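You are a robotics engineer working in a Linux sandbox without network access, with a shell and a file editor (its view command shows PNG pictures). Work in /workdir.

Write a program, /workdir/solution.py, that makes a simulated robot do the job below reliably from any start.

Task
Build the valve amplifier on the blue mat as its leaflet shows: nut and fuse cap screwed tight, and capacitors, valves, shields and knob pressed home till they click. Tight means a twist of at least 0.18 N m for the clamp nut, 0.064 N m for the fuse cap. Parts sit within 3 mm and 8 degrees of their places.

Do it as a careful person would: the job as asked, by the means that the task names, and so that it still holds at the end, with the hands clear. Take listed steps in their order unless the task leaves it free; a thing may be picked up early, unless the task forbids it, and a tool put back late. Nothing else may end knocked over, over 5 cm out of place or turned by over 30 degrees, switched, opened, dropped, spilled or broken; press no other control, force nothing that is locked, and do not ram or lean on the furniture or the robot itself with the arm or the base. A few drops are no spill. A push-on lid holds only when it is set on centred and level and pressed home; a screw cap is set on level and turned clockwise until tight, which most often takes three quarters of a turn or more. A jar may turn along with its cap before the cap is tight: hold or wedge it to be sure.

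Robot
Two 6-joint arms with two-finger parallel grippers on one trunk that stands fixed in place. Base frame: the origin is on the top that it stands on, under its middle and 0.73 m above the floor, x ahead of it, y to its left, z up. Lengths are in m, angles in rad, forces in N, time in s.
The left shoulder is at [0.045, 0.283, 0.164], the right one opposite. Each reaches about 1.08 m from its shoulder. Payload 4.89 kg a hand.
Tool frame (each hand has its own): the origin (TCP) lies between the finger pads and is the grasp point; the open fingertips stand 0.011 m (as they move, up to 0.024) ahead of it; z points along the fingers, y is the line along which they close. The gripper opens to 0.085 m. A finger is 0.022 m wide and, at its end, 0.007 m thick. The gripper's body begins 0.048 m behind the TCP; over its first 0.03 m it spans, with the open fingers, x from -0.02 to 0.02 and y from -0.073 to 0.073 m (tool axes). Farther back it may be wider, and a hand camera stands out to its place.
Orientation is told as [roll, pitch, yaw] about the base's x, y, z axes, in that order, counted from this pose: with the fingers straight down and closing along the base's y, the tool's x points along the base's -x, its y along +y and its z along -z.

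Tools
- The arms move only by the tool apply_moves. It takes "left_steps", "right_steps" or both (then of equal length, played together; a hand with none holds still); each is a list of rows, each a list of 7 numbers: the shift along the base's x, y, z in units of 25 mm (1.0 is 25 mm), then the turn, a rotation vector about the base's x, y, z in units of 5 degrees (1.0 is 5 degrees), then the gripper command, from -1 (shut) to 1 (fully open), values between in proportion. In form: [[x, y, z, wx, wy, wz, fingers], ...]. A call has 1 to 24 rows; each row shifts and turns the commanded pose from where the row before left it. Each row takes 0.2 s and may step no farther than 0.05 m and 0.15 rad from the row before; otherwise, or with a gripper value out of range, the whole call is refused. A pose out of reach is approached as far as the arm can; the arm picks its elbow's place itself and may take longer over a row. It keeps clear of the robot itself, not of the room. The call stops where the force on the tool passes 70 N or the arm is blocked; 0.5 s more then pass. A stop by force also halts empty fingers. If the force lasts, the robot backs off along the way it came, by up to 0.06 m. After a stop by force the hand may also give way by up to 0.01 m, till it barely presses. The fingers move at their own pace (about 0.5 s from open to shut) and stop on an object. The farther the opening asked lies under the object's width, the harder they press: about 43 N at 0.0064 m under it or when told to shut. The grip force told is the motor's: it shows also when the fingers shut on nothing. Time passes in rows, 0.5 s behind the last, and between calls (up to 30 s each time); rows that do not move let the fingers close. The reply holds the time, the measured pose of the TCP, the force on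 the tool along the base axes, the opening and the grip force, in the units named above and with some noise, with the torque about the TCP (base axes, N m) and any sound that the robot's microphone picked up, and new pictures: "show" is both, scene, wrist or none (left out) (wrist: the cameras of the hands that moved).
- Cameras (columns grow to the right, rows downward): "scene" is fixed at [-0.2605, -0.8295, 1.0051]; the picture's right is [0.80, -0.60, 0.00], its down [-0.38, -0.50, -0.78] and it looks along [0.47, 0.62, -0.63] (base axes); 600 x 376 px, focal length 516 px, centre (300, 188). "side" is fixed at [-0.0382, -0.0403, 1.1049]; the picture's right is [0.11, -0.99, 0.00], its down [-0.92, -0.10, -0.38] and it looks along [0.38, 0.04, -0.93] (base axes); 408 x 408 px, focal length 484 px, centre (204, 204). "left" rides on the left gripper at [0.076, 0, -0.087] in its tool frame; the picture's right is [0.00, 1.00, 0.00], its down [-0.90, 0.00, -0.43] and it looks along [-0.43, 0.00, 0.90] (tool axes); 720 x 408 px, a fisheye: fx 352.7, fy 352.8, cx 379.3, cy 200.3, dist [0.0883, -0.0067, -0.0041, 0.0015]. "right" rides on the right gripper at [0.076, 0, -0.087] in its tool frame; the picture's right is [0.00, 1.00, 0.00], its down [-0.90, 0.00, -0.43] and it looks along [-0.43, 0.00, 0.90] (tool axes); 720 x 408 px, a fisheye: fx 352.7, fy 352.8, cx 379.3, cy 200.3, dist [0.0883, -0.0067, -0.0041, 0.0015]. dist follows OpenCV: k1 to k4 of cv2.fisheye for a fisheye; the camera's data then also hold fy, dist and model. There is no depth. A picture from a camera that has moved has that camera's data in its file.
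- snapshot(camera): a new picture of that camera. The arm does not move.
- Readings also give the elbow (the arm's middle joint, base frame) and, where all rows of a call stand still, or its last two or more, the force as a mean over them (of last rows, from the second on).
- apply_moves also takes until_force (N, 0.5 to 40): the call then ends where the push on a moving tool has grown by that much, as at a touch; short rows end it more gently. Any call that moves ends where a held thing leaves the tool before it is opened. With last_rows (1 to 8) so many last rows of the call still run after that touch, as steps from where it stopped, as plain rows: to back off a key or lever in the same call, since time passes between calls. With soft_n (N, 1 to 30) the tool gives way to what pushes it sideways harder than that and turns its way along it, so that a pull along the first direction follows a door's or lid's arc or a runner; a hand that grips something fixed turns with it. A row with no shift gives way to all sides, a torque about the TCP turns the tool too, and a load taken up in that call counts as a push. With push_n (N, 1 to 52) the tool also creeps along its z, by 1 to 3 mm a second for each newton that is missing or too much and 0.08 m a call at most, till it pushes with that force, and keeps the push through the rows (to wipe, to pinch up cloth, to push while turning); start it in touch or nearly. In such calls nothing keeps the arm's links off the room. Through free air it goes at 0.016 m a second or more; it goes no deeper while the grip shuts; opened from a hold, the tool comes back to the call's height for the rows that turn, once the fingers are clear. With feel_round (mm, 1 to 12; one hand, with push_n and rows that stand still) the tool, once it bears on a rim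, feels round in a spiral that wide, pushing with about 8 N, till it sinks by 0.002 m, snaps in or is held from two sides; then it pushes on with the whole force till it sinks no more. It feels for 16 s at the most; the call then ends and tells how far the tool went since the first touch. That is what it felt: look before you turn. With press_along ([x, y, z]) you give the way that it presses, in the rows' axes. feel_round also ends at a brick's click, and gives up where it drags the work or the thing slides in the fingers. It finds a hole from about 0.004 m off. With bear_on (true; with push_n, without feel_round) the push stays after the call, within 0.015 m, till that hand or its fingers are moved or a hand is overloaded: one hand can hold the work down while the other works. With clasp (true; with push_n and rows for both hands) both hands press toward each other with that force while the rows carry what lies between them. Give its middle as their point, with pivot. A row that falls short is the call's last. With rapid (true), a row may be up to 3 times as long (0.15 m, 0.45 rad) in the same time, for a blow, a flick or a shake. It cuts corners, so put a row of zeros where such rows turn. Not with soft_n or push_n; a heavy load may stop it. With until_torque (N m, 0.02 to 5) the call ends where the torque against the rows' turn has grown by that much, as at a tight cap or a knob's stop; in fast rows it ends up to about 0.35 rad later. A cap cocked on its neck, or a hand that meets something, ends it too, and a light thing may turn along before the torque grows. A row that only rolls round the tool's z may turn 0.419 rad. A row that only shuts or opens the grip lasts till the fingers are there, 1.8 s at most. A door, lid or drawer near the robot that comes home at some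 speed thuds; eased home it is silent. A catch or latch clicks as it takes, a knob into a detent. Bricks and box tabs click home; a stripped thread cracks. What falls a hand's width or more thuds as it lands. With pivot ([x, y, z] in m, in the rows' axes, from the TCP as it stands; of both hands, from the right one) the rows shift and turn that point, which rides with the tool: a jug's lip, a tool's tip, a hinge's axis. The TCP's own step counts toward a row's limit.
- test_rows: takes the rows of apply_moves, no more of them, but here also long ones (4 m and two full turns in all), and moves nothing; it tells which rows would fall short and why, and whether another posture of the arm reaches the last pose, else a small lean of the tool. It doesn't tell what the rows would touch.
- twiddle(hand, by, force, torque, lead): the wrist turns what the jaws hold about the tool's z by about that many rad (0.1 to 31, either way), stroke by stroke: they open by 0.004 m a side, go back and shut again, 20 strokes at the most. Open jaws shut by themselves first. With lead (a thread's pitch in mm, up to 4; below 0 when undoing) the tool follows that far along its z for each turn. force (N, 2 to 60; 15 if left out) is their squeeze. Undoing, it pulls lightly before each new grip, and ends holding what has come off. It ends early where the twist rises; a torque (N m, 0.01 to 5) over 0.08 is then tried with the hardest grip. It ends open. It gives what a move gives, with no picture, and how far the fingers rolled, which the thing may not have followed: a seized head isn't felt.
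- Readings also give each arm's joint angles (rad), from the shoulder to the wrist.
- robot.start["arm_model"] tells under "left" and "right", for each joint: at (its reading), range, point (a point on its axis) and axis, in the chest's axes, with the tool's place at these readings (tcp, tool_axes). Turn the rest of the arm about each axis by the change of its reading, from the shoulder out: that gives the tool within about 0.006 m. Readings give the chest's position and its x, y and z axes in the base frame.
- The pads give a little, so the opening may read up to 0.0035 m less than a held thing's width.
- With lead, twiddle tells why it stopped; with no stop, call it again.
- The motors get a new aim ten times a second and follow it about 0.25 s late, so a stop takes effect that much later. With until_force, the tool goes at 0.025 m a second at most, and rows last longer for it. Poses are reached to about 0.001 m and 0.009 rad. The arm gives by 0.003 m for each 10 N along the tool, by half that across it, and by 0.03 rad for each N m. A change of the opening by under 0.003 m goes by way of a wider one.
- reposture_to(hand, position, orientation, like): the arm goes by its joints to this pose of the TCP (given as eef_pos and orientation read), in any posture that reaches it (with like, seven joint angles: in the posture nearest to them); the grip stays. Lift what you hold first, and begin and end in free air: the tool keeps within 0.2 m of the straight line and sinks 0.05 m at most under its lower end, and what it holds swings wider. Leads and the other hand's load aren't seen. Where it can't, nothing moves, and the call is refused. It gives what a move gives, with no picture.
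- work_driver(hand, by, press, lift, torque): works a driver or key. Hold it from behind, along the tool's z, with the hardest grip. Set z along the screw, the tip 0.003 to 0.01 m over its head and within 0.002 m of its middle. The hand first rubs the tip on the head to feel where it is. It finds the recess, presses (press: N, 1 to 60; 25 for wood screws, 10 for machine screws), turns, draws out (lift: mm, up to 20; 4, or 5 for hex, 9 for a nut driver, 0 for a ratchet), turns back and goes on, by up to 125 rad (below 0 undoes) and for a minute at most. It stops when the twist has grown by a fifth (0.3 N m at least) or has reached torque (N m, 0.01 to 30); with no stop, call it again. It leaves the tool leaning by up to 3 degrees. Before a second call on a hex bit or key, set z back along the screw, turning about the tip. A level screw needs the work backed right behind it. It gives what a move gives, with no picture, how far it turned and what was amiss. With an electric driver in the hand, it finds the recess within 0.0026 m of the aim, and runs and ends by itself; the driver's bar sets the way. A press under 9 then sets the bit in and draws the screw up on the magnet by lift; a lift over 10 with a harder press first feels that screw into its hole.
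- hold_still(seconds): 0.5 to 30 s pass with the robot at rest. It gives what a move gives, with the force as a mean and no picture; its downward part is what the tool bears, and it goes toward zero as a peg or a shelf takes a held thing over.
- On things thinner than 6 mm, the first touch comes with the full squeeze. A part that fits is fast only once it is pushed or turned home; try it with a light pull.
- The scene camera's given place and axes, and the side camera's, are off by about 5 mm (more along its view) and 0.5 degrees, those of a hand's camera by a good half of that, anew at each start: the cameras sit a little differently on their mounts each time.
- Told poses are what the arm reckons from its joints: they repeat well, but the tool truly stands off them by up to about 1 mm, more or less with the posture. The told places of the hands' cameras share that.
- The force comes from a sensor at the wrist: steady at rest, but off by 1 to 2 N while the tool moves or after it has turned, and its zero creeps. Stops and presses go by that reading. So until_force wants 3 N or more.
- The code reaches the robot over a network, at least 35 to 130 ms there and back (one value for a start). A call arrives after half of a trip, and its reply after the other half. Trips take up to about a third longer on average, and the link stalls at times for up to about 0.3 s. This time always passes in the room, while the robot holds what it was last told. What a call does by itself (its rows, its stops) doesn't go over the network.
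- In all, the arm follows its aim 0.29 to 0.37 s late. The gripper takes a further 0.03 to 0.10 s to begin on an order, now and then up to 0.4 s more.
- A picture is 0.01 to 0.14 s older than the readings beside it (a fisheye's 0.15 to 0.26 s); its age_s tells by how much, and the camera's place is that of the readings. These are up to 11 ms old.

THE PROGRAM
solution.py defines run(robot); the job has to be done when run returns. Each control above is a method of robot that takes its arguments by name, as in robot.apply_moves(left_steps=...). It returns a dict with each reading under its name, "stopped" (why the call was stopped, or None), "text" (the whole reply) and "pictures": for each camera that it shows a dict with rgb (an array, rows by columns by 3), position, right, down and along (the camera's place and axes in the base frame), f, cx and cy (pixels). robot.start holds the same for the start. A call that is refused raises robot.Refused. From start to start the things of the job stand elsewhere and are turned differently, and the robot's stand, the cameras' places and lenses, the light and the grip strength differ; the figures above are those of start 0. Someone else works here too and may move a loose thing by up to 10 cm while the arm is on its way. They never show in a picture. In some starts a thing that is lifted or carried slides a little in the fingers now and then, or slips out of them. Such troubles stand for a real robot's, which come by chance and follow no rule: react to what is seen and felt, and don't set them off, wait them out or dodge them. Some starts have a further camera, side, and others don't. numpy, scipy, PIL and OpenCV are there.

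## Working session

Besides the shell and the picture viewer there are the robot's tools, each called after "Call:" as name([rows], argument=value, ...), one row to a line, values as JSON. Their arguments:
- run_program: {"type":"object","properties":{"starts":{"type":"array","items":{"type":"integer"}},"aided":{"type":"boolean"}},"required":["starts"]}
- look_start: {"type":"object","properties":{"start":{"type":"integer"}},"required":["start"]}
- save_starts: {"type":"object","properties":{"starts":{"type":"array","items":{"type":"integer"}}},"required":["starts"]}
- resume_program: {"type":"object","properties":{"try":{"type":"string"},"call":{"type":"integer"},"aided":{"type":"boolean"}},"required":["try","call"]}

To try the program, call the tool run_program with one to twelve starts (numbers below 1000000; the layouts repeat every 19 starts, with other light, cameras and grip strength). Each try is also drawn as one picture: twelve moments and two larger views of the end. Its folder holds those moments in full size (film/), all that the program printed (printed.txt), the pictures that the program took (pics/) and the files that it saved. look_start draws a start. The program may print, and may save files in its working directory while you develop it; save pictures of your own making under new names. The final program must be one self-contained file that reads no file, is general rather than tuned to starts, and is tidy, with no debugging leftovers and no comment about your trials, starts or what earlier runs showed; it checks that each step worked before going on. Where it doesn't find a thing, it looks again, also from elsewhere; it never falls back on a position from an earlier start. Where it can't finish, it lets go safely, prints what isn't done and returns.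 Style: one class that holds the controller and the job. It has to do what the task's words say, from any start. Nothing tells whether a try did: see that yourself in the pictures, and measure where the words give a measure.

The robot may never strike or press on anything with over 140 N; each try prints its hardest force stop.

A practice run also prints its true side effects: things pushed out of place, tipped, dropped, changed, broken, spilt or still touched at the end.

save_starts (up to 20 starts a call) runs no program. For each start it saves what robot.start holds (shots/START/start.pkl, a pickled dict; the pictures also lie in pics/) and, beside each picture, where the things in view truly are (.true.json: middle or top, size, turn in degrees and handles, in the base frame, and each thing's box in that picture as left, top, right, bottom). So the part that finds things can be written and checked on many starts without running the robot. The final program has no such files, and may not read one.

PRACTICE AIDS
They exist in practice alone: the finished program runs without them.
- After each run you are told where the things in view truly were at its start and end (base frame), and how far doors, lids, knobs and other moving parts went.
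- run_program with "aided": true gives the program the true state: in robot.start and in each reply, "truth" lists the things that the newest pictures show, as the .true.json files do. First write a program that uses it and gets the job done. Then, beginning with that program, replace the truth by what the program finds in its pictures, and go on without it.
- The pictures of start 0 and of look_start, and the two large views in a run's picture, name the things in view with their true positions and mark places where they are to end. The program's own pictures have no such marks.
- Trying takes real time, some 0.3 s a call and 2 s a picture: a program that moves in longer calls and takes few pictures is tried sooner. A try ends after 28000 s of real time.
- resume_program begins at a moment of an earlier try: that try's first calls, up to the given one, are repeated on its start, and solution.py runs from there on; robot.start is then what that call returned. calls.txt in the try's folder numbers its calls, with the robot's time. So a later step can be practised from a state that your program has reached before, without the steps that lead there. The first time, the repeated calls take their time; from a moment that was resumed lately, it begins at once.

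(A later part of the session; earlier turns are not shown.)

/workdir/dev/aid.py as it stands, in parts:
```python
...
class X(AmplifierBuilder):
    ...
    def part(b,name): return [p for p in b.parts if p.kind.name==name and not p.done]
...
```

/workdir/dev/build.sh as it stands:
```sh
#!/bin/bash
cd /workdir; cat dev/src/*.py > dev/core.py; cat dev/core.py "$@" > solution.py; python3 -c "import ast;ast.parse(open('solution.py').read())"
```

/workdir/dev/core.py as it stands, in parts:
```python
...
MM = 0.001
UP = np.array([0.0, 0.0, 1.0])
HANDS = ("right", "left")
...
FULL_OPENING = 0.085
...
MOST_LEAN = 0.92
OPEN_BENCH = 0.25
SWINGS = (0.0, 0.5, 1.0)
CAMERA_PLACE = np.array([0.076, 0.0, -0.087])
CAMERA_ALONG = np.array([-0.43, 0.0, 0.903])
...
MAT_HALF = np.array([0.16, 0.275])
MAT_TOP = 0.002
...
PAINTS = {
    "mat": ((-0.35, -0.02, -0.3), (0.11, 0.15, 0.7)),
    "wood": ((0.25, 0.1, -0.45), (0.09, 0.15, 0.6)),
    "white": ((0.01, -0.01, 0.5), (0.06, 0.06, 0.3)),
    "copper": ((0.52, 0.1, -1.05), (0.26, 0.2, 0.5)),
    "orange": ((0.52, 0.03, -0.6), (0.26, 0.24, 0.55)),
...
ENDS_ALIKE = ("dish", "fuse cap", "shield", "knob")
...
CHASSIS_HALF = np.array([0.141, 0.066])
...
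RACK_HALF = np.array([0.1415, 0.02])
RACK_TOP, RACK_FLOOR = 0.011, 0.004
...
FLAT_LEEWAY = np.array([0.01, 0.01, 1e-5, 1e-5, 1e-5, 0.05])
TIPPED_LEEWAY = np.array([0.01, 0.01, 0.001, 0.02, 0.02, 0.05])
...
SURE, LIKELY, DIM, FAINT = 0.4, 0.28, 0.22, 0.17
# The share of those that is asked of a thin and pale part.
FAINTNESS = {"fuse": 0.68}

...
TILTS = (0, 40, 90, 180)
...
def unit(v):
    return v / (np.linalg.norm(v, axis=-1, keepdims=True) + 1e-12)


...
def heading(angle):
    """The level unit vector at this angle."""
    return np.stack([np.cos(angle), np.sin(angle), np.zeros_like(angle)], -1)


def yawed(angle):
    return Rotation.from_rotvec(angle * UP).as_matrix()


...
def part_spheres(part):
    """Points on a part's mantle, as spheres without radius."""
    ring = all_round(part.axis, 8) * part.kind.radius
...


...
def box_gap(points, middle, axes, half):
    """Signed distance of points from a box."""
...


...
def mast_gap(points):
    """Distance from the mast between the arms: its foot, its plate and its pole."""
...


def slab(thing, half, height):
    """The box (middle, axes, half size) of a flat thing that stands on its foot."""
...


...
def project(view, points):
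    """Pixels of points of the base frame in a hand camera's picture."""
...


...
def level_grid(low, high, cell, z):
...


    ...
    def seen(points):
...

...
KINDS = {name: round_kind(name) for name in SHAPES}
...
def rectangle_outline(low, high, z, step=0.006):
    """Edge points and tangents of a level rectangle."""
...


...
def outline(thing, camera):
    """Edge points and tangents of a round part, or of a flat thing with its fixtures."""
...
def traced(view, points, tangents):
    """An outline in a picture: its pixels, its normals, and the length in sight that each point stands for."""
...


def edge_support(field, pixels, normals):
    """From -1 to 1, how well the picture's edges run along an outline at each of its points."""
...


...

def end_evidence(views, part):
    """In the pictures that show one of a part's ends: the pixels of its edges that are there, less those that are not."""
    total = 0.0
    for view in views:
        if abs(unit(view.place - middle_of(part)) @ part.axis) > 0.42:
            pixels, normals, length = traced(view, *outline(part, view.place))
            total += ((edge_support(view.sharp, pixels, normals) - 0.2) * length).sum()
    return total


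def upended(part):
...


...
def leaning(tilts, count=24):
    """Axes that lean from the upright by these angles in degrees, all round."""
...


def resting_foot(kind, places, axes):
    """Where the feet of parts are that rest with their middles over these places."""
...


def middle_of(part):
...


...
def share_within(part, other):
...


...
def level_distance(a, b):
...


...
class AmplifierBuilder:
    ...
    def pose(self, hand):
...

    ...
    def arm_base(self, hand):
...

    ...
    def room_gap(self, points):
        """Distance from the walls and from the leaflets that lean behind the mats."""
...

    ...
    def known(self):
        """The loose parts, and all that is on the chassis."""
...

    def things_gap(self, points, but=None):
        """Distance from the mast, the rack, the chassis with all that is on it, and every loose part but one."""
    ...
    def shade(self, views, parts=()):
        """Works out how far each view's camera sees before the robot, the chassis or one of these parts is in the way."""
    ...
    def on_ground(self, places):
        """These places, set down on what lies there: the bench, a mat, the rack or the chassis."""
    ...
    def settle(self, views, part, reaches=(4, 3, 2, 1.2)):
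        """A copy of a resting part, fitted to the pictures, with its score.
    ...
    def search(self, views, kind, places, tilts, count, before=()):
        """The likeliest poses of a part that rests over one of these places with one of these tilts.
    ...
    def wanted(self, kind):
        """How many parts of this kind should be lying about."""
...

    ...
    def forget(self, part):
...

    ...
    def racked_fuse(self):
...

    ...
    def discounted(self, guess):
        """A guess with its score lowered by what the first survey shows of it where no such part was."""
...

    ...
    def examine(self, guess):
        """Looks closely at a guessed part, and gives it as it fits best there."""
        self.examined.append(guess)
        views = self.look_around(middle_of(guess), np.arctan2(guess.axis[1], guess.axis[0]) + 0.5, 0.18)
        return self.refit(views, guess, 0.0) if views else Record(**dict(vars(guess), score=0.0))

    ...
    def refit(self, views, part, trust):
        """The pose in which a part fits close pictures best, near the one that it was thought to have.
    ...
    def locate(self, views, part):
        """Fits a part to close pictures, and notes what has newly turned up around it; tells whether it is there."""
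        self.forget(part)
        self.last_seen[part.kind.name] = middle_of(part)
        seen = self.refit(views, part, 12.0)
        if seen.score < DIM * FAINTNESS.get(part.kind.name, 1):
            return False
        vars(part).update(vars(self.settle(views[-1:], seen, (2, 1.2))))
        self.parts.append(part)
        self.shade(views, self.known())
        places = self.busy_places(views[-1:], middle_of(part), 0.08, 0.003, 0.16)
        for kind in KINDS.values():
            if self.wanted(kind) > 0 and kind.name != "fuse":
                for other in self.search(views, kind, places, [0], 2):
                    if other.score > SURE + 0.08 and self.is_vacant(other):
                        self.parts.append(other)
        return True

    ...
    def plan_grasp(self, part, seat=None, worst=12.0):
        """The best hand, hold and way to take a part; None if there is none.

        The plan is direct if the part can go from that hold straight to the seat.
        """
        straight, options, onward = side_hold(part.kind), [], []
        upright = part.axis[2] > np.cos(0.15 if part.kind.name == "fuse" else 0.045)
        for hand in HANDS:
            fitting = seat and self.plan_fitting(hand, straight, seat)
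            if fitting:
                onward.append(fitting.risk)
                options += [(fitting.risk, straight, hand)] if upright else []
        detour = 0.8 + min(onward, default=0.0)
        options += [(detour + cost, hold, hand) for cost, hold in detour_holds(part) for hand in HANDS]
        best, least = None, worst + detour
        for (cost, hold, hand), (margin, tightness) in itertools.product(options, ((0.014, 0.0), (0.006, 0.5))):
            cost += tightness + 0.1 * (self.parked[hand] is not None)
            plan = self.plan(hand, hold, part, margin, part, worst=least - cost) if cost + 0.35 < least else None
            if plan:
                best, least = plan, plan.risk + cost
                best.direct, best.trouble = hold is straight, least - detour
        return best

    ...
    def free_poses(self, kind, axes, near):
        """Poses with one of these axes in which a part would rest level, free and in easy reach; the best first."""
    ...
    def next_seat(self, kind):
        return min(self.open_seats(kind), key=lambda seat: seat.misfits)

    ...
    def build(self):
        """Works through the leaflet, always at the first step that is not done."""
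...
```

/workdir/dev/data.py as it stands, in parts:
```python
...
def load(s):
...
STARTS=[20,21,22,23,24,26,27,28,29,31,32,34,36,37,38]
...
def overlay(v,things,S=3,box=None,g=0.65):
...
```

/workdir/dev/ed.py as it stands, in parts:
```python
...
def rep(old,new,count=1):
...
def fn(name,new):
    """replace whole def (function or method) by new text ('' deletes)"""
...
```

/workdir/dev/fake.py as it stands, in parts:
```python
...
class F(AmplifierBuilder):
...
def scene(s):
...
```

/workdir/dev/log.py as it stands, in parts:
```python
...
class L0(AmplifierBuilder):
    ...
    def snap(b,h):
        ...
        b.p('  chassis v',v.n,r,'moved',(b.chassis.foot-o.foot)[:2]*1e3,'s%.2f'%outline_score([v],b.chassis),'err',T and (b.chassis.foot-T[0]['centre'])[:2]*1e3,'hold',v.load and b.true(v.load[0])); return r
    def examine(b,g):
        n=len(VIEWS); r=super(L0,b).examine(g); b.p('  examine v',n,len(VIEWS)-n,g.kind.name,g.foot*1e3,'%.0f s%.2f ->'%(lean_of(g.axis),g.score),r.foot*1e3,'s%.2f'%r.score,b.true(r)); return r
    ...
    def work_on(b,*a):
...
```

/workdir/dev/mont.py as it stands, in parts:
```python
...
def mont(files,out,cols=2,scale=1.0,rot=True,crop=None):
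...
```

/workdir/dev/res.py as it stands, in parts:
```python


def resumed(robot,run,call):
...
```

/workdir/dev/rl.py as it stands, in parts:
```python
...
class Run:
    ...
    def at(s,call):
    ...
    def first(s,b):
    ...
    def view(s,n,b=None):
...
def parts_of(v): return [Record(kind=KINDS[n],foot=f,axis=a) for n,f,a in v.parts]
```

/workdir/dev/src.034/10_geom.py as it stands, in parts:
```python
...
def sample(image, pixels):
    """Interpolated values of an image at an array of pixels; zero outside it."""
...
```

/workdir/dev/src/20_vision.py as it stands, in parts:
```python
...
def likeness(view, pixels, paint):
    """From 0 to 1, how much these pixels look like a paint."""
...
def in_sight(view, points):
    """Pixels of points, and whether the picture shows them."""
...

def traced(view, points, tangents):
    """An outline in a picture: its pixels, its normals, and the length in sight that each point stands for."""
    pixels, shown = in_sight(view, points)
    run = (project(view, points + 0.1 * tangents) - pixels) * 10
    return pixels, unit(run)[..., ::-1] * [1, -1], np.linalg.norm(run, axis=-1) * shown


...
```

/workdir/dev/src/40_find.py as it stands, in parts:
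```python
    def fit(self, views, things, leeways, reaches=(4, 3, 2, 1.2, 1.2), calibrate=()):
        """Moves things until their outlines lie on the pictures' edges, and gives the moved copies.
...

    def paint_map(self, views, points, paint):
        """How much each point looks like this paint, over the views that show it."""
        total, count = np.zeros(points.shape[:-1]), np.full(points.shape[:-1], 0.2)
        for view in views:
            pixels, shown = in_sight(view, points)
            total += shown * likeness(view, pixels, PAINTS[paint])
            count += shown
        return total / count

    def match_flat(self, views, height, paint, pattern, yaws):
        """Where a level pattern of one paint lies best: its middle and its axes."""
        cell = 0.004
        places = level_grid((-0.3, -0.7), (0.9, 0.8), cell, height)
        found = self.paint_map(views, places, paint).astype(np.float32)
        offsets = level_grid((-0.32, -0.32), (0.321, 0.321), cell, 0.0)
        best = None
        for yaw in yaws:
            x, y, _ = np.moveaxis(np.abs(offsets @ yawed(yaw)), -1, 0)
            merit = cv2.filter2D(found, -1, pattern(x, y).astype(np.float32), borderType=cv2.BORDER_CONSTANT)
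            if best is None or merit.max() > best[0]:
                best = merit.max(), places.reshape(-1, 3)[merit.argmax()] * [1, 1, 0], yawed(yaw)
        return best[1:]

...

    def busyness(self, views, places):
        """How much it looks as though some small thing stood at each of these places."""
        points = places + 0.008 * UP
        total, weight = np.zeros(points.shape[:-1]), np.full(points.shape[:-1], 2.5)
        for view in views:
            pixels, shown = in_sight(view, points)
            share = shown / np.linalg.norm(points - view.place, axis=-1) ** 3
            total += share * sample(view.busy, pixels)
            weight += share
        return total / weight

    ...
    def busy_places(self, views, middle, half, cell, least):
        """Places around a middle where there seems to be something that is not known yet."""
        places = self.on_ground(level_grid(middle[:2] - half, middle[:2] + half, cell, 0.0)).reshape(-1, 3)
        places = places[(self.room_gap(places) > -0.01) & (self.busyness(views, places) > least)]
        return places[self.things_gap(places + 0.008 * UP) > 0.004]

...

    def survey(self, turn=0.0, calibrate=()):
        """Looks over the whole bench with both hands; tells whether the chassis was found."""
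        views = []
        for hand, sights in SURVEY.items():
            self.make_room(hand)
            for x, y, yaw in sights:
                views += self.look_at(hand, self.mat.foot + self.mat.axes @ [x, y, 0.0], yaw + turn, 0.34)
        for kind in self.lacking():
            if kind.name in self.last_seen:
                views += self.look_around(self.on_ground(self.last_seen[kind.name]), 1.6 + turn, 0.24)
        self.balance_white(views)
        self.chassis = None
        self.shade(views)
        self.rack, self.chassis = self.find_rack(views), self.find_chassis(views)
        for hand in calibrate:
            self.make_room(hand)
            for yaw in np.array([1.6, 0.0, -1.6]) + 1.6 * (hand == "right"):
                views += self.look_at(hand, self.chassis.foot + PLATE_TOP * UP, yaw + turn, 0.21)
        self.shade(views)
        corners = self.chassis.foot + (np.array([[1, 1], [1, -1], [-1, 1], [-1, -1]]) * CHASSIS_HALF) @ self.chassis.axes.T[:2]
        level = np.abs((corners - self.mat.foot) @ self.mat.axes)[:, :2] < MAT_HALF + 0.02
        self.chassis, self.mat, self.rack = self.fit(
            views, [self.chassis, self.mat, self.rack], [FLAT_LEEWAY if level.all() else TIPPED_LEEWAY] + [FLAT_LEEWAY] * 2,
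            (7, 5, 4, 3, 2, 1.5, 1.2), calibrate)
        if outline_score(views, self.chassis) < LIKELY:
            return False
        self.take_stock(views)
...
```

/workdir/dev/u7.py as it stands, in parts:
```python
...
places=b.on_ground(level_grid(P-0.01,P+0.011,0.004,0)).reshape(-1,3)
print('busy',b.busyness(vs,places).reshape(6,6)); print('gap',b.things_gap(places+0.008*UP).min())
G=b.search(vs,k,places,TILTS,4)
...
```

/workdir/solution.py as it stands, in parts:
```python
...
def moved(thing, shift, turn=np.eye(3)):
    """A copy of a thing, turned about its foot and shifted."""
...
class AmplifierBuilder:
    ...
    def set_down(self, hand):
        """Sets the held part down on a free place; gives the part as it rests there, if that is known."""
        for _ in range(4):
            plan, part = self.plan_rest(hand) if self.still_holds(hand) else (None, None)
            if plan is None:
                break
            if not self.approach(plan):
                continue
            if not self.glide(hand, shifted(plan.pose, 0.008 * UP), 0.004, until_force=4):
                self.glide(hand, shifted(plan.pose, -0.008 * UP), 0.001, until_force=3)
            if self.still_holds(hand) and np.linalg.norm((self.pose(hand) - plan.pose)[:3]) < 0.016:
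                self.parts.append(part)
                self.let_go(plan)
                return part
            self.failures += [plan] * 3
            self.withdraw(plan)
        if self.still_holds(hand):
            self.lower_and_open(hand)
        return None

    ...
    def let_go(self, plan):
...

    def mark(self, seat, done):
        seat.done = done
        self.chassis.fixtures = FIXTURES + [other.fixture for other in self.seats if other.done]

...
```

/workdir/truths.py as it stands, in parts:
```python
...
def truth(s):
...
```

```bash
cd /workdir/dev; export OMP_NUM_THREADS=1; cat > w4.py <<'EOF'
from rl import *
import re
from collections import defaultdict
def locates(run,want):
    R=Run(run); name=None
    for l in open(R.dir+'/log.txt'):
        m=re.search(r'PICK ([a-z ]+) \[(.*?)\]',l)
        if m: name,foot=m.group(1),np.array(m.group(2).split(),float)*MM
        m=re.match(r'(\d+) \d+ +locate v \[(.*?)\] moved \[(.*?)\] \d+deg s(\S+)',l)
        if m and name in want and float(m.group(4))>0.1:
            b=R.at(int(m.group(1))); vs=[R.view(int(n),b) for n in m.group(2).split(',')]
            b.parts=parts_of(vs[-1]); p=min((p for p in b.parts if p.kind.name==name),key=lambda p:np.linalg.norm(p.foot-foot)); b.forget(p)
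            yield R,b,vs,p
if __name__=='__main__':
    ims=[]
    for run,name in (('033_start114','fuse'),('033_start116','fuse'),('034_start140','fuse'),('033_start127','transformer'),('034_start142','transformer'),('034_start143','transformer')):
        R,b,vs,p=next(locates(run,[name])); r=b.refit(vs,p,12.); s=b.settle(vs,p); R.first(b); r2=b.refit(vs,p,12.)
        print(run,'%.2f'%s.score,'free %.2f'%r.score,r.axis,'with backdrop %.2f'%r2.score,(r2.foot-p.foot)*1e3)
        ims+=[overlay(v,[r]*(i or name=='fuse'),4 if name=='fuse' else 4/3,(project(v,middle_of(p)),33 if name=='fuse' else 99)) for i,v in enumerate(vs)]
    mont(ims,'/workdir/pics/a.png',6,rot=False)
EOF
rm -f ../pics/a.png; python3 w4.py
```

```text
033_start114 0.34 free 0.39 [-1. -0. -0.] with backdrop 0.34 [1.13 0.25 0.01]
033_start116 0.30 free 0.36 [-0.    1.   -0.04] with backdrop 0.30 [ 0.16  0.48 -0.1 ]
034_start140 0.31 free 0.37 [ 0.    1.   -0.02] with backdrop 0.31 [-0.59 -0.02  0.01]
033_start127 0.29 free 0.29 [ 0. -0.  1.] with backdrop 0.29 [1.17 0.75 0.11]
034_start142 0.35 free 0.36 [-0.  0.  1.] with backdrop 0.36 [ 0.88 -0.23  0.53]
034_start143 0.67 free 0.67 [0. 0. 1.] with backdrop 0.67 [ 1.14 -0.63 -0.28]
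```

View /workdir/pics/a.png

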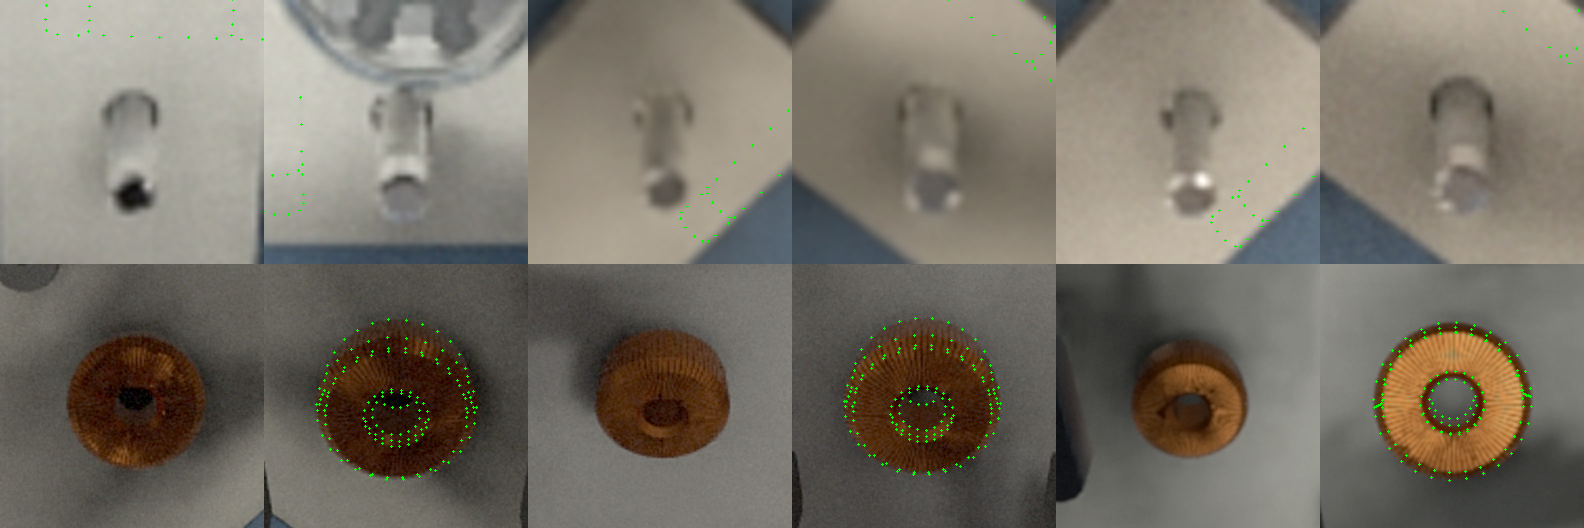

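```bash
cd /workdir/dev; export OMP_NUM_THREADS=1; cat > p.py <<'EOF'
from ed import *
fn('end_evidence','''
def surplus(view, part, share):
    """How many pixels of a part's outline a picture bears out, beyond this share of those in sight."""
    pixels, normals, length = traced(view, *outline(part, view.place))
    return ((edge_support(view.sharp, pixels, normals) - share) * length).sum()


def end_evidence(views, part):
    """How well a part is borne out by those pictures that show one of its ends."""
    return sum(surplus(view, part, 0.2) for view in views if abs(unit(view.place - middle_of(part)) @ part.axis) > 0.42)
''')
fn('refit','''
    def refit(self, views, part, trusted):
        """The pose in which a part fits close pictures best, near the one that it was thought to have.

        It takes more evidence to give up a trusted pose, or to turn it end for end.
        """
        self.shade(views, [other for other in self.known() if share_within(other, part) < 0.12])
        middle = middle_of(part)
        places = self.on_ground(level_grid(middle - 0.018, middle + 0.019, 0.003, 0.0)).reshape(-1, 3)
        unmoved = self.settle(views, part)
        guesses = [unmoved, *filter(self.is_vacant, self.search(views, part.kind, places, TILTS, 4))]
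        best = max(map(self.discounted, guesses),
                   key=lambda guess: guess.score + 0.04 * (guess.axis @ part.axis + (trusted and guess is unmoved)))
        if part.kind.name in ENDS_ALIKE:
            best = max(best, upended(best), key=lambda way: end_evidence(views, way) + 6 * trusted * way.axis @ part.axis)
        return self.discounted(self.settle(views, best))
''')
rep('self.refit(views, guess, 0.0)','self.refit(views, guess, False)')
rep('''        seen = self.refit(views, part, 12.0)
        if seen.score < DIM * FAINTNESS.get(part.kind.name, 1):''','''        seen = self.refit(views, part, True)
        if seen.score < DIM * FAINTNESS.get(part.kind.name, 1) or surplus(views[-1], seen, 0.07) < -5:''')
rep('''# The share of those that is asked of a thin and pale part.
FAINTNESS = {"fuse": 0.68}''','''# The share of those that is asked of parts whose edges are pale or soft.
FAINTNESS = {"fuse": 0.68, "transformer": 0.75}''')
EOF
python3 p.py; sed -i 's/,12\.)/,True)/g' w3.py w4.py u5.py; cat > e9.py <<'EOF'


def run(robot):
    b=resumed(robot,'035_start172',1601); k=KINDS['shield']
    b.parts=[p for p in b.parts if p.kind is not k]+[Record(kind=k,foot=np.array([.39,-.11,.002]),axis=UP)]; b.parked={h:None for h in HANDS}; b.held={h:None for h in HANDS}; b.asked={h:FULL_OPENING for h in HANDS}
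    try:
        for a in range(1,4):
            if b.wanted(k): b.work_on(k,a)
    except Exception: print(traceback.format_exc()[-900:])
EOF
cd ..; dev/build.sh dev/log.py dev/res.py dev/e9.py
```

```text
(no output)
```

Call:
resume_program(try="035_start172", call=1601, aided=true)

```text
start 172: the program ran to its end; ended at 3976 s after 136 calls; force stops 0; side effects: none; picture: runs/037_start172/film.png
truly, at the start (base frame, m): amplifier chassis middle [0.291, 0.095, 0.046], turned -90.0 degrees; ring transformer middle [0.228, 0.443, 0.014], turned -49.0 degrees; clamp dish middle [0.289, 0.301, 0.007], turned -73.0 degrees; cartridge fuse middle [0.431, -0.015, 0.022], turned -90.0 degrees; clamp nut middle [0.437, 0.29, 0.012], turned 50.0 degrees; fuse cap middle [0.161, 0.083, 0.013], turned 56.0 degrees; can capacitor middle [0.269, -0.165, 0.023], turned -52.0 degrees; can capacitor middle [0.113, 0.031, 0.021], turned -155.0 degrees; small valve middle [0.347, 0.346, 0.028], turned 160.0 degrees; small valve middle [0.292, -0.08, 0.028], turned 119.0 degrees; valve shield middle [0.357, -0.101, 0.024], turned 30.0 degrees; valve shield middle [0.486, 0.079, 0.024], turned -151.0 degrees; large valve middle [0.393, 0.107, 0.039], turned -135.0 degrees; large valve middle [0.158, 0.3, 0.037], turned 99.0 degrees; volume knob middle [0.484, -0.068, 0.011], turned -2.0 degrees; amplifier leaflet middle [0.636, 0.058, 0.133], turned -91.0 degrees
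truly, at the end (base frame, m): amplifier chassis middle [0.291, 0.095, 0.046], turned -90.0 degrees; ring transformer middle [0.321, 0.083, 0.061], turned 35.0 degrees; clamp dish middle [0.322, 0.083, 0.079], turned 131.0 degrees; clamp nut middle [0.321, 0.083, 0.088], turned -85.0 degrees; fuse cap middle [0.326, -0.005, 0.07], turned 123.0 degrees; can capacitor middle [0.328, 0.205, 0.068], turned -99.0 degrees; can capacitor middle [0.328, 0.157, 0.068], turned -106.0 degrees; small valve middle [0.258, 0.045, 0.073], turned -144.0 degrees; small valve middle [0.258, 0.145, 0.073], turned -109.0 degrees; valve shield middle [0.258, 0.145, 0.069], turned -122.0 degrees; valve shield middle [0.258, 0.045, 0.069], turned 103.0 degrees; large valve middle [0.393, 0.107, 0.039], turned -135.0 degrees; large valve middle [0.15, 0.169, 0.037], turned 58.0 degrees; volume knob middle [0.484, -0.068, 0.011], turned -2.0 degrees; brass nut middle [0.241, -0.24, 0.009], turned -90.0 degrees; radio module middle [0.306, -0.24, 0.009], turned -90.0 degrees
```

```bash
cd /workdir; dev/build.sh dev/log.py; grep -v -E "chassis v|NOTRAVEL" runs/037*/log.txt | cut -c1-130 | head -50
```

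```text
0 3703 PICK shield [ 390. -110.    2.] right direct (x0.0 z45.6 a0.0) risk 0.4
10 3722   locate v [0, 1] moved [-0.1 -0.4 -0.3] 0deg s0.71 notruth 
15 3731   picked w27.3 g42
23 3749     until_force=8 -> FORCE  togo -0.3 off [-0.2  0.3] F [ 0.1 -0.1  0.2] w27.3 
24 3751   MISFIT ('shield', 50, -33, 0)
28 3762     until_force=3 -> FORCE  at [149.9  49.5  45.8] F [0.2 0.6 0.4] w27.3 
31 3766   setdown [150.  50.  44.] [ 0.  0. -1.]
66 3820 SURVEY True cpu 8 shield [150  50] 180 s0.92; knob [483 -69] 0 s0.89; large valve [150 168] 0 s0.78; large valve [393 107]
66 3820 PICK shield [150.  50.  44.] left DETOUR (x15.7 z4.5 a-130.0) risk 0.9
75 3846   locate v [14, 15] moved [0.3 0.4 0.3] 0deg s0.52 err [0.3 0.4 0.3] tilt 180/180 
80 3855   picked w27.3 g42
86 3874     until_force=3 -> FORCE  at [150.  -24.   25.7] F [-0.1  0.2  0.4] w27.3 
89 3878   setdown [150.  -32.   13.9] [0. 1. 0.]
89 3878 PICK shield [150.  -32.   13.9] right DETOUR (x26.8 z43.1 a-50.0) risk 0.6
99 3900   locate v [16, 17] moved [ 1.5 -0.3 -0. ] 0deg s0.60 err [-0.6 -0.3 -0.1] tilt 90/90 
104 3908   picked w27.3 g41
110 3928     until_force=3 -> FORCE  at [160.8  -2.5  50.2] F [-0.6  0.   0.4] w27.3 
113 3932   setdown [150.  10.   0.] [0. 0. 1.]
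113 3932 PICK shield [150.  10.   0.] right direct (x0.0 z45.6 a0.0) risk 0.4
121 3946   locate v [18, 19] moved [-0.1 -0.3  0. ] 0deg s0.70 err [-0.1 -0.3  0. ] tilt 0/0 
126 3955   picked w27.3 g42
134 3973     until_force=10 -> FORCE  togo -0.1 off [0.5 1. ] F [-0.6  2.6 -0.4] w27.3 HEARD snap
136 3976   INSTALLED ('shield', 50, -33, 0)
```

```bash
cd /workdir/dev; export OMP_NUM_THREADS=1; cat > p.py <<'EOF'
from ed import *
rep('''            self.let_go(plan)
            self.mark(seat, True)
''','''            self.let_go(plan)
            self.mark(seat, seat.fastening != "rest" or self.stays_put(hand, target))
''')
rep('''    def mark(self, seat, done):
''','''    def stays_put(self, hand, part):
        """Looks whether a part that nothing holds fast is still where the hand let go of it."""
        view = self.snap(hand)
        self.shade([view], self.known())
        return not is_gone(view, self.settle([view], part, (2, 1.2)))

    def mark(self, seat, done):
''')
rep('or surplus(views[-1], seen, 0.07) < -5:','or is_gone(views[-1], seen):')
rep('''def end_evidence(views, part):
''','''def is_gone(view, part):
    """Whether a picture shows a part's place, and next to nothing of the part."""
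    return surplus(view, part, 0.07) < -5


def end_evidence(views, part):
''')
EOF
python3 p.py; python3 - <<'EOF'
s=open('/workdir/dev/log.py').read()
s=s.replace('''    def examine(b,g):''','''    def stays_put(b,h,part):
        v=b.snap(h); b.shade([v],b.known()); q=b.settle([v],part,(2,1.2)); o=b.settle([v],moved(part,np.array([0.03,0.03,0])),(2,1.2))
        b.p('  STAYS',part.kind.name,'s%.2f surplus %.0f; off-place %.0f'%(q.score,surplus(v,q,0.07),surplus(v,o,0.07))); return not is_gone(v,q)
    def examine(b,g):''')
open('/workdir/dev/log.py','w').write(s)
EOF
cd ..; dev/build.sh; awk 'length>120 {print FILENAME": "FNR": "$0}' solution.py; python3 -m pyflakes solution.py 2>&1 | head -3; python3 - <<'EOF'
import re,collections
s=open('/workdir/solution.py').read()
c=collections.Counter(re.findall(r'\w+',s))
print([n for n in re.findall(r'def (\w+)',s)+re.findall(r'\b[A-Z][A-Z_]+\b',s)+re.findall(r'self\.(\w+)',s) if c[n]<2], [p for p in re.findall(r'^    "(\w+)": \(\(',s,re.M) if s.count('"%s"'%p)<2])
import ast
for f in ast.walk(ast.parse(s)):
    if isinstance(f,ast.FunctionDef):
        st={n.id for n in ast.walk(f) if isinstance(n,ast.Name) and isinstance(n.ctx,ast.Store)}|{a.arg for a in f.args.args}; ld={n.id for n in ast.walk(f) if isinstance(n,ast.Name) and isinstance(n.ctx,ast.Load)}
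        if st-ld-{'_'}: print(f.name,st-ld-{'_'})
EOF
cat dev/build.sh; grep -n -B3 -E "^(def unit|def round_kind|class |# The bench|    def fit|    # ---.*(taking|fitting))" solution.py | cut -c1-60
```

```text
solution.py: 992:         """Works out how far each view's camera sees before the robot, the chassis or one of these parts is in the way."""
solution.py: 1303:         zones = [(places[beyond < 0.015], TILTS, 20, 0.0), (places[(beyond >= 0.015) & (beyond < 0.15)], TILTS, 20, 0.1)]
solution.py: 1368:         corners = self.chassis.foot + (np.array([[1, 1], [1, -1], [-1, 1], [-1, -1]]) * CHASSIS_HALF) @ self.chassis.axes.T[:2]
solution.py: 1371:             views, [self.chassis, self.mat, self.rack], [FLAT_LEEWAY if level.all() else TIPPED_LEEWAY] + [FLAT_LEEWAY] * 2,
solution.py: 1407:             best = max(best, upended(best), key=lambda way: end_evidence(views, way) + 6 * trusted * way.axis @ part.axis)
python3.13: No module named pyflakes
['__init__', 'TCP', 'INTER_LINEAR', 'BORDER_CONSTANT'] []
paint_map {'self'}
busyness {'self'}
rest {'seat'}
#!/bin/bash
cd /workdir; cat dev/src/*.py > dev/core.py; cat dev/core.py "$@" > solution.py; python3 -c "import ast;ast.parse(open('solution.py').read())"
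31-MAST_PLATE = (np.array([-0.012, 0.0, 0.097]), np.eye(3), 
32-MAST_POLE = (np.array([0.0, 0.0, 0.1]), np.array([-0.2, 0
33-
34:# The bench, measured from the middle of the blue mat.
--
142-          "right": [(0.06, -0.15, 0.0), (-0.05, -0.29, 1
143-                    (-0.24, 0.12, 2.7), (-0.24, -0.15, 3
144-
145:def unit(v):
--
338-    return np.stack([x, y, np.full_like(x, z)], -1)
339-
340-
341:def round_kind(name):
--
714-            holds.append((4.0 + 0.008 * aside ** 2, Reco
715-    return sorted(holds, key=lambda option: option[0])
716-
717:class AmplifierBuilder:
--
1028-        return []
1029-
1030-
1031:    def fit(self, views, things, leeways, reaches=(4, 3
--
1432-            return False
1433-        self.chassis = chassis
1434-        return True
1435:    # -------------------------------------------------
--
1656-                part = self.set_down(plan.hand)
1657-        return None
1658-
1659:    # -------------------------------------------------
```

```bash
cd /workdir/dev; export OMP_NUM_THREADS=1; cat > p.py <<'EOF'
from ed import *
rep('''"""Works out how far each view's camera sees before the robot, the chassis or one of these parts is in the way."""''','''"""Works out how far each view reaches before the robot, the chassis or one of these parts is in the way."""''')
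rep('''        zones = [(places[beyond < 0.015], TILTS, 20, 0.0), (places[(beyond >= 0.015) & (beyond < 0.15)], TILTS, 20, 0.1)]''','''        zones = [(places[beyond < 0.015], TILTS, 20, 0.0),
                 (places[(beyond >= 0.015) & (beyond < 0.15)], TILTS, 20, 0.1)]''')
rep('''        self.shade(views)
        corners = self.chassis.foot + (np.array([[1, 1], [1, -1], [-1, 1], [-1, -1]]) * CHASSIS_HALF) @ self.chassis.axes.T[:2]
        level = np.abs((corners - self.mat.foot) @ self.mat.axes)[:, :2] < MAT_HALF + 0.02
        self.chassis, self.mat, self.rack = self.fit(
            views, [self.chassis, self.mat, self.rack], [FLAT_LEEWAY if level.all() else TIPPED_LEEWAY] + [FLAT_LEEWAY] * 2,
            (7, 5, 4, 3, 2, 1.5, 1.2), calibrate)
''','''        self.shade(views)
        leeways = [TIPPED_LEEWAY if self.overhangs_mat() else FLAT_LEEWAY, FLAT_LEEWAY, FLAT_LEEWAY]
        self.chassis, self.mat, self.rack = self.fit(views, [self.chassis, self.mat, self.rack], leeways,
                                                     (7, 5, 4, 3, 2, 1.5, 1.2), calibrate)
''')
rep('''    def survey(self, turn=0.0, calibrate=()):
''','''    def overhangs_mat(self):
        """Whether the chassis stands so far over the mat's edge that it may tip."""
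        corners = (np.array([[1, 1], [1, -1], [-1, 1], [-1, -1]]) * CHASSIS_HALF) @ self.chassis.axes.T[:2]
        return (np.abs((self.chassis.foot + corners - self.mat.foot) @ self.mat.axes)[:, :2] > MAT_HALF + 0.02).any()

    def survey(self, turn=0.0, calibrate=()):
''')
rep('''            best = max(best, upended(best), key=lambda way: end_evidence(views, way) + 6 * trusted * way.axis @ part.axis)''','''            best = max(best, upended(best),
                       key=lambda way: end_evidence(views, way) + 6 * trusted * (way.axis @ part.axis))''')
fn('paint_map',''); fn('busyness','')
rep('self.paint_map(','paint_map('); rep('self.busyness(','busyness(')
rep('''def traced(view, points, tangents):
''','''def paint_map(views, points, paint):
    """How much each point looks like this paint, over the views that show it."""
    total, count = np.zeros(points.shape[:-1]), np.full(points.shape[:-1], 0.2)
    for view in views:
        pixels, shown = in_sight(view, points)
        total += shown * likeness(view, pixels, PAINTS[paint])
        count += shown
    return total / count


def busyness(views, places):
    """How much it looks as though some small thing stood at each of these places."""
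    points = places + 0.008 * UP
    total, weight = np.zeros(points.shape[:-1]), np.full(points.shape[:-1], 2.5)
    for view in views:
        pixels, shown = in_sight(view, points)
        share = shown / np.linalg.norm(points - view.place, axis=-1) ** 3
        total += share * sample(view.busy, pixels)
        weight += share
    return total / weight


def traced(view, points, tangents):
''')
def edge(f,head,tail):
    s=open('src/'+f).read().strip('\n'); open('src/'+f,'w').write(head+s+tail)
edge('10_geom.py','\n\n','\n'); edge('20_vision.py','\n\n','\n'); edge('30_class.py','\n\n','\n')
edge('40_find.py','\n    # '+'-'*66+' finding\n\n','\n'); edge('50_handle.py','\n','\n'); edge('60_job.py','\n','\n')
EOF
python3 p.py; sed -i 's/b\.busyness/busyness/' u1.py u7.py; cd ..; dev/build.sh dev/log.py; cat dev/fake.py; python3 - <<'EOF'
import sys; sys.path.insert(0,'/workdir')
from truths import truth
for s in range(19):
    T=truth(s); T=list(T.values()) if isinstance(T,dict) else T
    c=[t for t in T if t['name']=='amplifier chassis'][0]; f=[t for t in T if t['name']=='cartridge fuse']
    print(s,c['centre'][:2],{k:v for k,v in c.items() if 'turn' in k or 'yaw' in k},f and f[0]['centre'][:2],end=' | ')
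EOF
```

```text
from data import *
import re
class Fake:
    class Refused(Exception): pass
    def __init__(s,start):
        s.start=start; s.r={k:v for k,v in start.items() if k not in('pictures',)}; s.t=0; s.calls=0; s.pics=0; s.b=None
    def apply_moves(s,**k):
        s.calls+=1; stopped=None
        for h in HANDS:
            if h+'_steps' not in k: continue
            rows=np.array(k[h+'_steps']); assert len(rows)<=24
            assert np.linalg.norm(rows[:,:3],axis=1).max()<=2 and np.linalg.norm(rows[:,3:6],axis=1).max()*np.radians(5)<=0.15,rows
            p=np.array(s.r[h+'_eef_pos']); R=Rotation.from_euler('xyz',s.r[h+'_orientation'])
            for r in rows:
                p=p+r[:3]*.025; R=Rotation.from_rotvec(r[3:6]*5,degrees=True)*R; s.t+=max(.2,np.linalg.norm(r[:3]) if 'until_force' in k else 0)
            s.t+=.6; s.r[h+'_eef_pos']=p; s.r[h+'_orientation']=R.as_euler('xyz'); w=(rows[-1,6]+1)/2*.085
            s.r[h+'_gripper_width']=w if w>0.001 else s.width
        return dict(s.r,stopped=stopped)
class F(AmplifierBuilder):
    def snap(b,h): b.robot.pics+=1; b.robot.t+=1; return Record(hand=h)
    def locate(b,views,part): b.out+=f' v{len(views)}'; return True
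    def pick_up(b,part,p): b.robot.width=width_of(p.hold); b.out+=' PICK'*(not p.direct); return super().pick_up(part,p)
    def check_chassis(b,v): return True
    def check_hold(b,v): pass
    def verify(b,*a): return True
    def survey(b,*a): b.out+=' SURVEY'
    def rest(b,h,seat,target): b.glide(h,shifted(b.aimed[h],-b.to_go(h,target)*UP)); return True
    click=screw=rest
    def travel(b,h,g):
        t=time.time(); r=super().travel(h,g); b.tr+=time.time()-t
        if not r: b.out+=f' NOTRAVEL({h} {b.aimed[h]}->{g})'
        return r
    def plan_grasp(b,part,seat=None,**k):
        if k: return super().plan_grasp(part,seat,**k)
        t=time.time(); p=super().plan_grasp(part,seat); pass
        b.out+=f'\n  {part.kind.name} {part.foot[:2]} '+(f'{p.hand[0]} sw{p.swing} r{p.risk:.1f} '+('' if p.direct else f'SLANT{np.degrees(np.arctan2(p.hold.axis[0],-p.hold.axis[2])):.0f}{" END"*int(is_endwise(p.hold))}') if p else 'NOPLAN')+f' {time.time()-t:.1f}s'; return p
    def plan_rest(b,h):
        t=time.time(); p,q=super().plan_rest(h); b.out+=f' rest {q.foot[:2]} z{q.axis[2]:.0f} r{p.risk:.1f} {time.time()-t:.1f}s' if p else ' NOREST'; return p,q
    def let_go(b,p): b.out+=f' put(sw{p.swing} r{p.risk:.1f})'; super().let_go(p)
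def scene(s):
    st,mat,rack,ch,cl,parts=pickle.load(open(f'/workdir/dev/scene{s}.pkl','rb'))
    b=F(Fake(st)); b.out=''; b.tr=0
    for h in HANDS: b.glide(h,shifted(b.aimed[h],[-.02,0,.08])); b.park(h)
    b.mat,b.rack,b.chassis,b.clutter=mat,rack,ch,cl; b.parts=[Record(kind=KINDS[n],foot=f,axis=a) for n,f,a in parts]; return b
def job(s):
    b=scene(s); t=time.time(); b.build()
    L=b.out.split('\n'); L=L if V else [l for l in L if any(w in l for w in('PICK','NO','SURV'))]
    return f'{s} L{s%19} done {sum(x.done for x in b.seats)} sim {b.robot.t:.0f}s calls {b.robot.calls} pics {b.robot.pics} cpu {time.time()-t:.0f} travel {b.tr:.0f}'+''.join('\n'+l for l in list(dict.fromkeys(re.sub(r' [0-2]\.\ds','',l) for l in L))[:20 if V else 7])
V='-v' in sys.argv
if __name__=='__main__':
    from multiprocessing import Pool
    for r in Pool(2).imap(job,[int(a) for a in sys.argv[1:] if a!='-v'] or STARTS[:-1]): print(r,flush=True)
0 [0.291, 0.045] {'yaw': -90.0} [0.431, -0.065] | 1 [0.291, 0.095] {'yaw': -90.0} [0.431, -0.015] | 2 [0.317, 0.133] {'yaw': -91.0} [0.431, -0.015] | 3 [0.225, 0.035] {'yaw': 172.0} [0.431, -0.165] | 4 [0.241, -0.005] {'yaw': -90.0} [0.381, -0.115] | 5 [0.241, 0.145] {'yaw': -90.0} [0.381, 0.035] | 6 [0.256, -0.004] {'yaw': -87.0} [0.381, -0.115] | 7 [0.241, -0.005] {'yaw': -90.0} [0.381, -0.115] | 8 [0.267, 0.098] {'yaw': -85.0} [0.381, -0.015] | 9 [0.241, -0.005] {'yaw': -90.0} [0.381, -0.115] | 10 [0.3, -0.079] {'yaw': -88.0} [0.431, -0.165] | 11 [0.297, 0.058] {'yaw': -90.0} [0.431, -0.065] | 12 [0.291, -0.055] {'yaw': -90.0} [0.431, -0.165] | 13 [0.295, 0.019] {'yaw': -88.0} [0.431, -0.065] | 14 [0.291, 0.145] {'yaw': -90.0} [0.431, 0.035] | 15 [0.204, -0.062] {'yaw': 87.0} [0.431, -0.165] | 16 [0.287, 0.05] {'yaw': -89.0} [0.431, -0.065] |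 17 [0.287, 0.126] {'yaw': -89.0} [0.431, 0.035] | 18 [0.291, 0.045] {'yaw': -90.0} [0.431, -0.065] | 
```

```bash
cd /workdir/dev; export OMP_NUM_THREADS=1; cat > fuzz.py <<'EOF'
from fake import *
F.stays_put=lambda b,*a:True
POOL=[]
for s in STARTS[:-1]:
    st,mat,rack,ch,cl,parts=pickle.load(open(f'/workdir/dev/scene{s}.pkl','rb')); POOL+=[(n,f-mat.foot) for n,f,a in parts if n!='fuse']
def make(seed):
    rng=np.random.default_rng(seed); b=scene(STARTS[seed%14]); old=[p for p in b.parts if p.kind.name!='fuse']; b.parts=[b.racked_fuse()]
    pts=b.clutter.data; b.clutter=KDTree(pts[((pts-b.mat.foot)@b.mat.axes[:,1]<-0.29)|(pts[:,2]<0)])
    while True:
        wild=rng.random()<0.6; yaw=rng.uniform(-3.14,3.14) if wild else -1.57+rng.normal(0,.06)
        b.chassis.foot=b.mat.foot*[1,1,0]+[-0.07,0,MAT_TOP]+np.append(rng.uniform(-1,1,2)*(0.1 if wild else 0.04),0); b.chassis.axes=yawed(yaw)
        e=b.chassis.foot+rectangle_outline(-CHASSIS_HALF,CHASSIS_HALF,0.005)[0]@b.chassis.axes.T
        if min(box_gap(e,*slab(b.rack,RACK_HALF,RACK_TOP)).min(),mast_gap(e).min())>0.015 and b.chassis.foot[0]>0.17: break
    for seat in b.seats:
        k=seat.kind
        if k.name=='fuse': continue
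        C=[f for n,f in POOL if n==k.name]
        while True:
            ax=heading(rng.uniform(0,6.28)) if 'valve' in k.name and rng.random()<0.12 else UP
            P=b.on_ground(b.mat.foot+C[rng.integers(len(C))]+np.append(rng.normal(0,.04,2),0)); p=Record(kind=k,foot=resting_foot(k,P,ax),axis=ax); q=part_spheres(p)[:,:3]
            if P[2]<0.005 and P[0]>b.mat.foot[0]-0.37 and b.things_gap(q).min()>0.01 and b.room_gap(q).min()>0.01 and min(level_distance(q,b.arm_base(h)).min() for h in HANDS)>0.085 and P[1]-b.mat.foot[1]>-0.31 and np.hypot(max(abs(P[0])-.06,0),P[1])>0.02+k.radius: break
        b.parts.append(p)
    return b
def job(seed):
    b=make(seed); t=time.time(); b.build(); n=sum(x.done for x in b.seats)
    L=[l for l in b.out.split('\n') if any(w in l for w in('NO','SURV'))] if n<14 else []
    return f'{seed}:{n}/{time.time()-t:.0f}s'+(' chassis %s %.0f'%(b.chassis.foot[:2],np.degrees(np.arctan2(b.chassis.axes[1,0],b.chassis.axes[0,0])))+''.join('\n'+l[:230] for l in list(dict.fromkeys(re.sub(r' \d+\.\ds','',l) for l in L))[-2:])+'\n' if n<14 else '')
if __name__=='__main__':
    from multiprocessing import Pool
    for r in Pool(2).imap_unordered(job,eval(sys.argv[1])): print(r,end=' ',flush=True)
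EOF
timeout 570 python3 fuzz.py 'range(60)'
```

```text
1:14/13s 2:14/6s 0:14/32s 3:14/25s 5:14/13s 4:14/27s 6:14/8s 7:14/8s 8:14/6s 10:14/10s 9:14/19s 12:14/8s 11:14/17s 13:14/7s 14:14/8s 15:14/10s 16:14/7s 17:14/14s 18:14/14s 19:14/7s 20:14/8s 21:14/8s 23:14/7s 24:14/5s 25:14/5s 26:11/77s chassis [0.2  0.19] -96
  transformer [0.1  0.21] r sw1.0 r1.1  v2 NOTRAVEL(left [ 0.27  0.14  0.64  0.    0.   -2.17]->[ 0.44  0.29  0.64  0.    0.   -1.57]) put(sw0.0 r0.5)
  large valve [0.33 0.45] l sw0.0 r0.4 SLANT0 PICK v2 rest [0.33 0.45] z1 r0.4 put(sw0.0 r0.4) SURVEY
 27:14/8s 28:14/7s 22:0/116s chassis [ 0.21 -0.02] -108
  transformer [0.16 0.33] r sw0.5 r0.5 SLANT-20 PICK v2 rest [0.35 0.43] z1 r0.4 NOTRAVEL(left [ 0.33  0.13  0.64  0.    0.   -2.07]->[ 0.44  0.29  0.64  0.    0.   -1.57]) put(sw0.0 r0.4)
  transformer [0.35 0.43] r sw0.0 r0.4 SLANT-10 PICK v2 rest [0.35 0.43] z1 r0.4 put(sw0.0 r0.4) SURVEY
 29:14/7s 30:14/9s 31:14/9s 32:14/13s 34:14/8s 33:14/16s 36:14/7s 35:14/9s 37:14/5s 38:14/6s 39:14/4s 40:14/8s 41:14/7s 42:14/4s 43:14/8s 45:14/13s 44:14/21s 47:14/12s 48:14/9s 49:14/13s 50:14/10s 46:14/51s 52:14/5s 51:14/16s 53:14/6s 55:14/5s 54:14/7s 56:14/6s 57:14/7s 59:14/11s 58:14/21s 
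```

```bash
cd /workdir/dev; export OMP_NUM_THREADS=1; cat > p.py <<'EOF'
from ed import *
fn('plan_rest','''
    def plan_rest(self, hand):
        """A way to set the held part on a free place where it can be taken better, and its pose there.

        It is stood up if that can be done, else laid down, else stood on its head.
        """
        hold, near = self.held[hand], (2 * self.pose(hand)[:3] + self.chassis.foot) / 3
        standing, lying, inverted = (self.free_poses(hold.kind, leaning([tilt], 8), near)[:count:3]
                                     for tilt, count in ((0, 150), (90, 300), (180, 150)))
        for parts, worst, worst_regrasp in ((standing, 0.9, 0.3), (standing, 2.5, 0.3), (standing, 2.5, None),
                                            (lying, 0.9, 1.8), (lying, 2.5, 2.7), (lying, 4.0, None),
                                            (inverted, 2.5, None)):
            seat = self.next_seat(hold.kind) if parts is standing else None
            for part in parts:
                plan = self.plan(hand, hold, part, 0.014, worst=worst)
                if plan and (worst_regrasp is None or self.plan_grasp(part, seat, worst_regrasp)):
                    return plan, part
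        return None, None
''')
EOF
python3 p.py; cd ..; dev/build.sh dev/log.py; cd dev; (timeout 2400 python3 fuzz.py '[22,26]+list(range(60,260))' > fuzz.txt 2>&1 &) ; sleep 575; sed -E 's/[0-9]+:14\/[0-9]+s /./g' fuzz.txt
```

```text
multiprocessing.pool.RemoteTraceback: 
"""
Traceback (most recent call last):
  File "/workdir/dev/fuzz.py", line 25, in job
    b=make(seed); t=time.time(); b.build(); n=sum(x.done for x in b.seats)
                                 ~~~~~~~^^
  File "/workdir/dev/core.py", line 1880, in build
    self.work_on(kind, attempts[kind.name])
    ~~~~~~~~~~~~^^^^^^^^^^^^^^^^^^^^^^^^^^^
  File "/workdir/dev/core.py", line 1840, in work_on
    hand = self.fetch(parts[attempt % len(parts)], self.next_seat(kind)) if parts else None
           ~~~~~~~~~~^^^^^^^^^^^^^^^^^^^^^^^^^^^^^^^^^^^^^^^^^^^^^^^^^^^
  File "/workdir/dev/core.py", line 1672, in fetch
    part = self.set_down(plan.hand)
  File "/workdir/dev/core.py", line 1614, in set_down
    plan, part = self.plan_rest(hand) if self.still_holds(hand) else (None, None)
                 ~~~~~~~~~~~~~~^^^^^^
  File "/workdir/dev/fake.py", line 38, in plan_rest
    t=time.time(); p,q=super().plan_rest(h); b.out+=f' rest {q.foot[:2]} z{q.axis[2]:.0f} r{p.risk:.1f} {time.time()-t:.1f}s' if p else ' NOREST'; return p,q
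                       ~~~~~~~~~~~~~~~~~^^^
  File "/workdir/dev/core.py", line 1607, in plan_rest
    if plan and (worst_regrasp is None or self.plan_grasp(part, seat, worst_regrasp)):
                                          ~~~~~~~~~~~~~~~^^^^^^^^^^^^^^^^^^^^^^^^^^^
TypeError: F.plan_grasp() takes from 2 to 3 positional arguments but 4 were given
"""

The above exception was the direct cause of the following exception:

Traceback (most recent call last):
  File "/workdir/dev/fuzz.py", line 30, in <module>
    for r in Pool(2).imap_unordered(job,eval(sys.argv[1])): print(r,end=' ',flush=True)
             ~~~~~~~~~~~~~~~~~~~~~~^^^^^^^^^^^^^^^^^^^^^^^
TypeError: F.plan_grasp() takes from 2 to 3 positional arguments but 4 were given
```

```bash
cd /workdir/dev; export OMP_NUM_THREADS=1; cat > p.py <<'EOF'
from ed import *
rep('self.plan_grasp(part, seat, worst_regrasp)','self.plan_grasp(part, seat, worst=worst_regrasp)')
rep('''        for parts, worst, worst_regrasp in ((standing, 0.9, 0.3), (standing, 2.5, 0.3), (standing, 2.5, None),''','''        for parts, worst, worst_regrasp in ((standing, 0.9, NO_RISK), (standing, 2.5, NO_RISK), (standing, 2.5, None),''')
rep('if cost + 0.35 < least else None','if cost + NO_RISK < least else None')
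rep('''        The plan is direct if the part can go from that hold straight to the seat.
''','''        The plan is direct if the part can go from that hold straight to the seat. The worst risk
        is that of a detour by way of the bench, so with no risk allowed only a direct plan will do.
''')
rep('OPEN_BENCH = 0.25\n','OPEN_BENCH = 0.25\nNO_RISK = 0.35\n')
rep('key=lambda seat: seat.misfits)','key=lambda seat: seat.misfits, default=None)')
EOF
python3 p.py; cd ..; dev/build.sh dev/log.py; cd dev; timeout 3000 python3 fuzz.py '[22,26]+list(range(60,260))' > fuzz.txt 2>&1; sed -E 's/[0-9]+:14\/[0-9]+s /./g' fuzz.txt | tail -40
```

```text
Still running in the background as job /tmp/bash_jobs.1000/80f12a066e79 (pid 23994).
```

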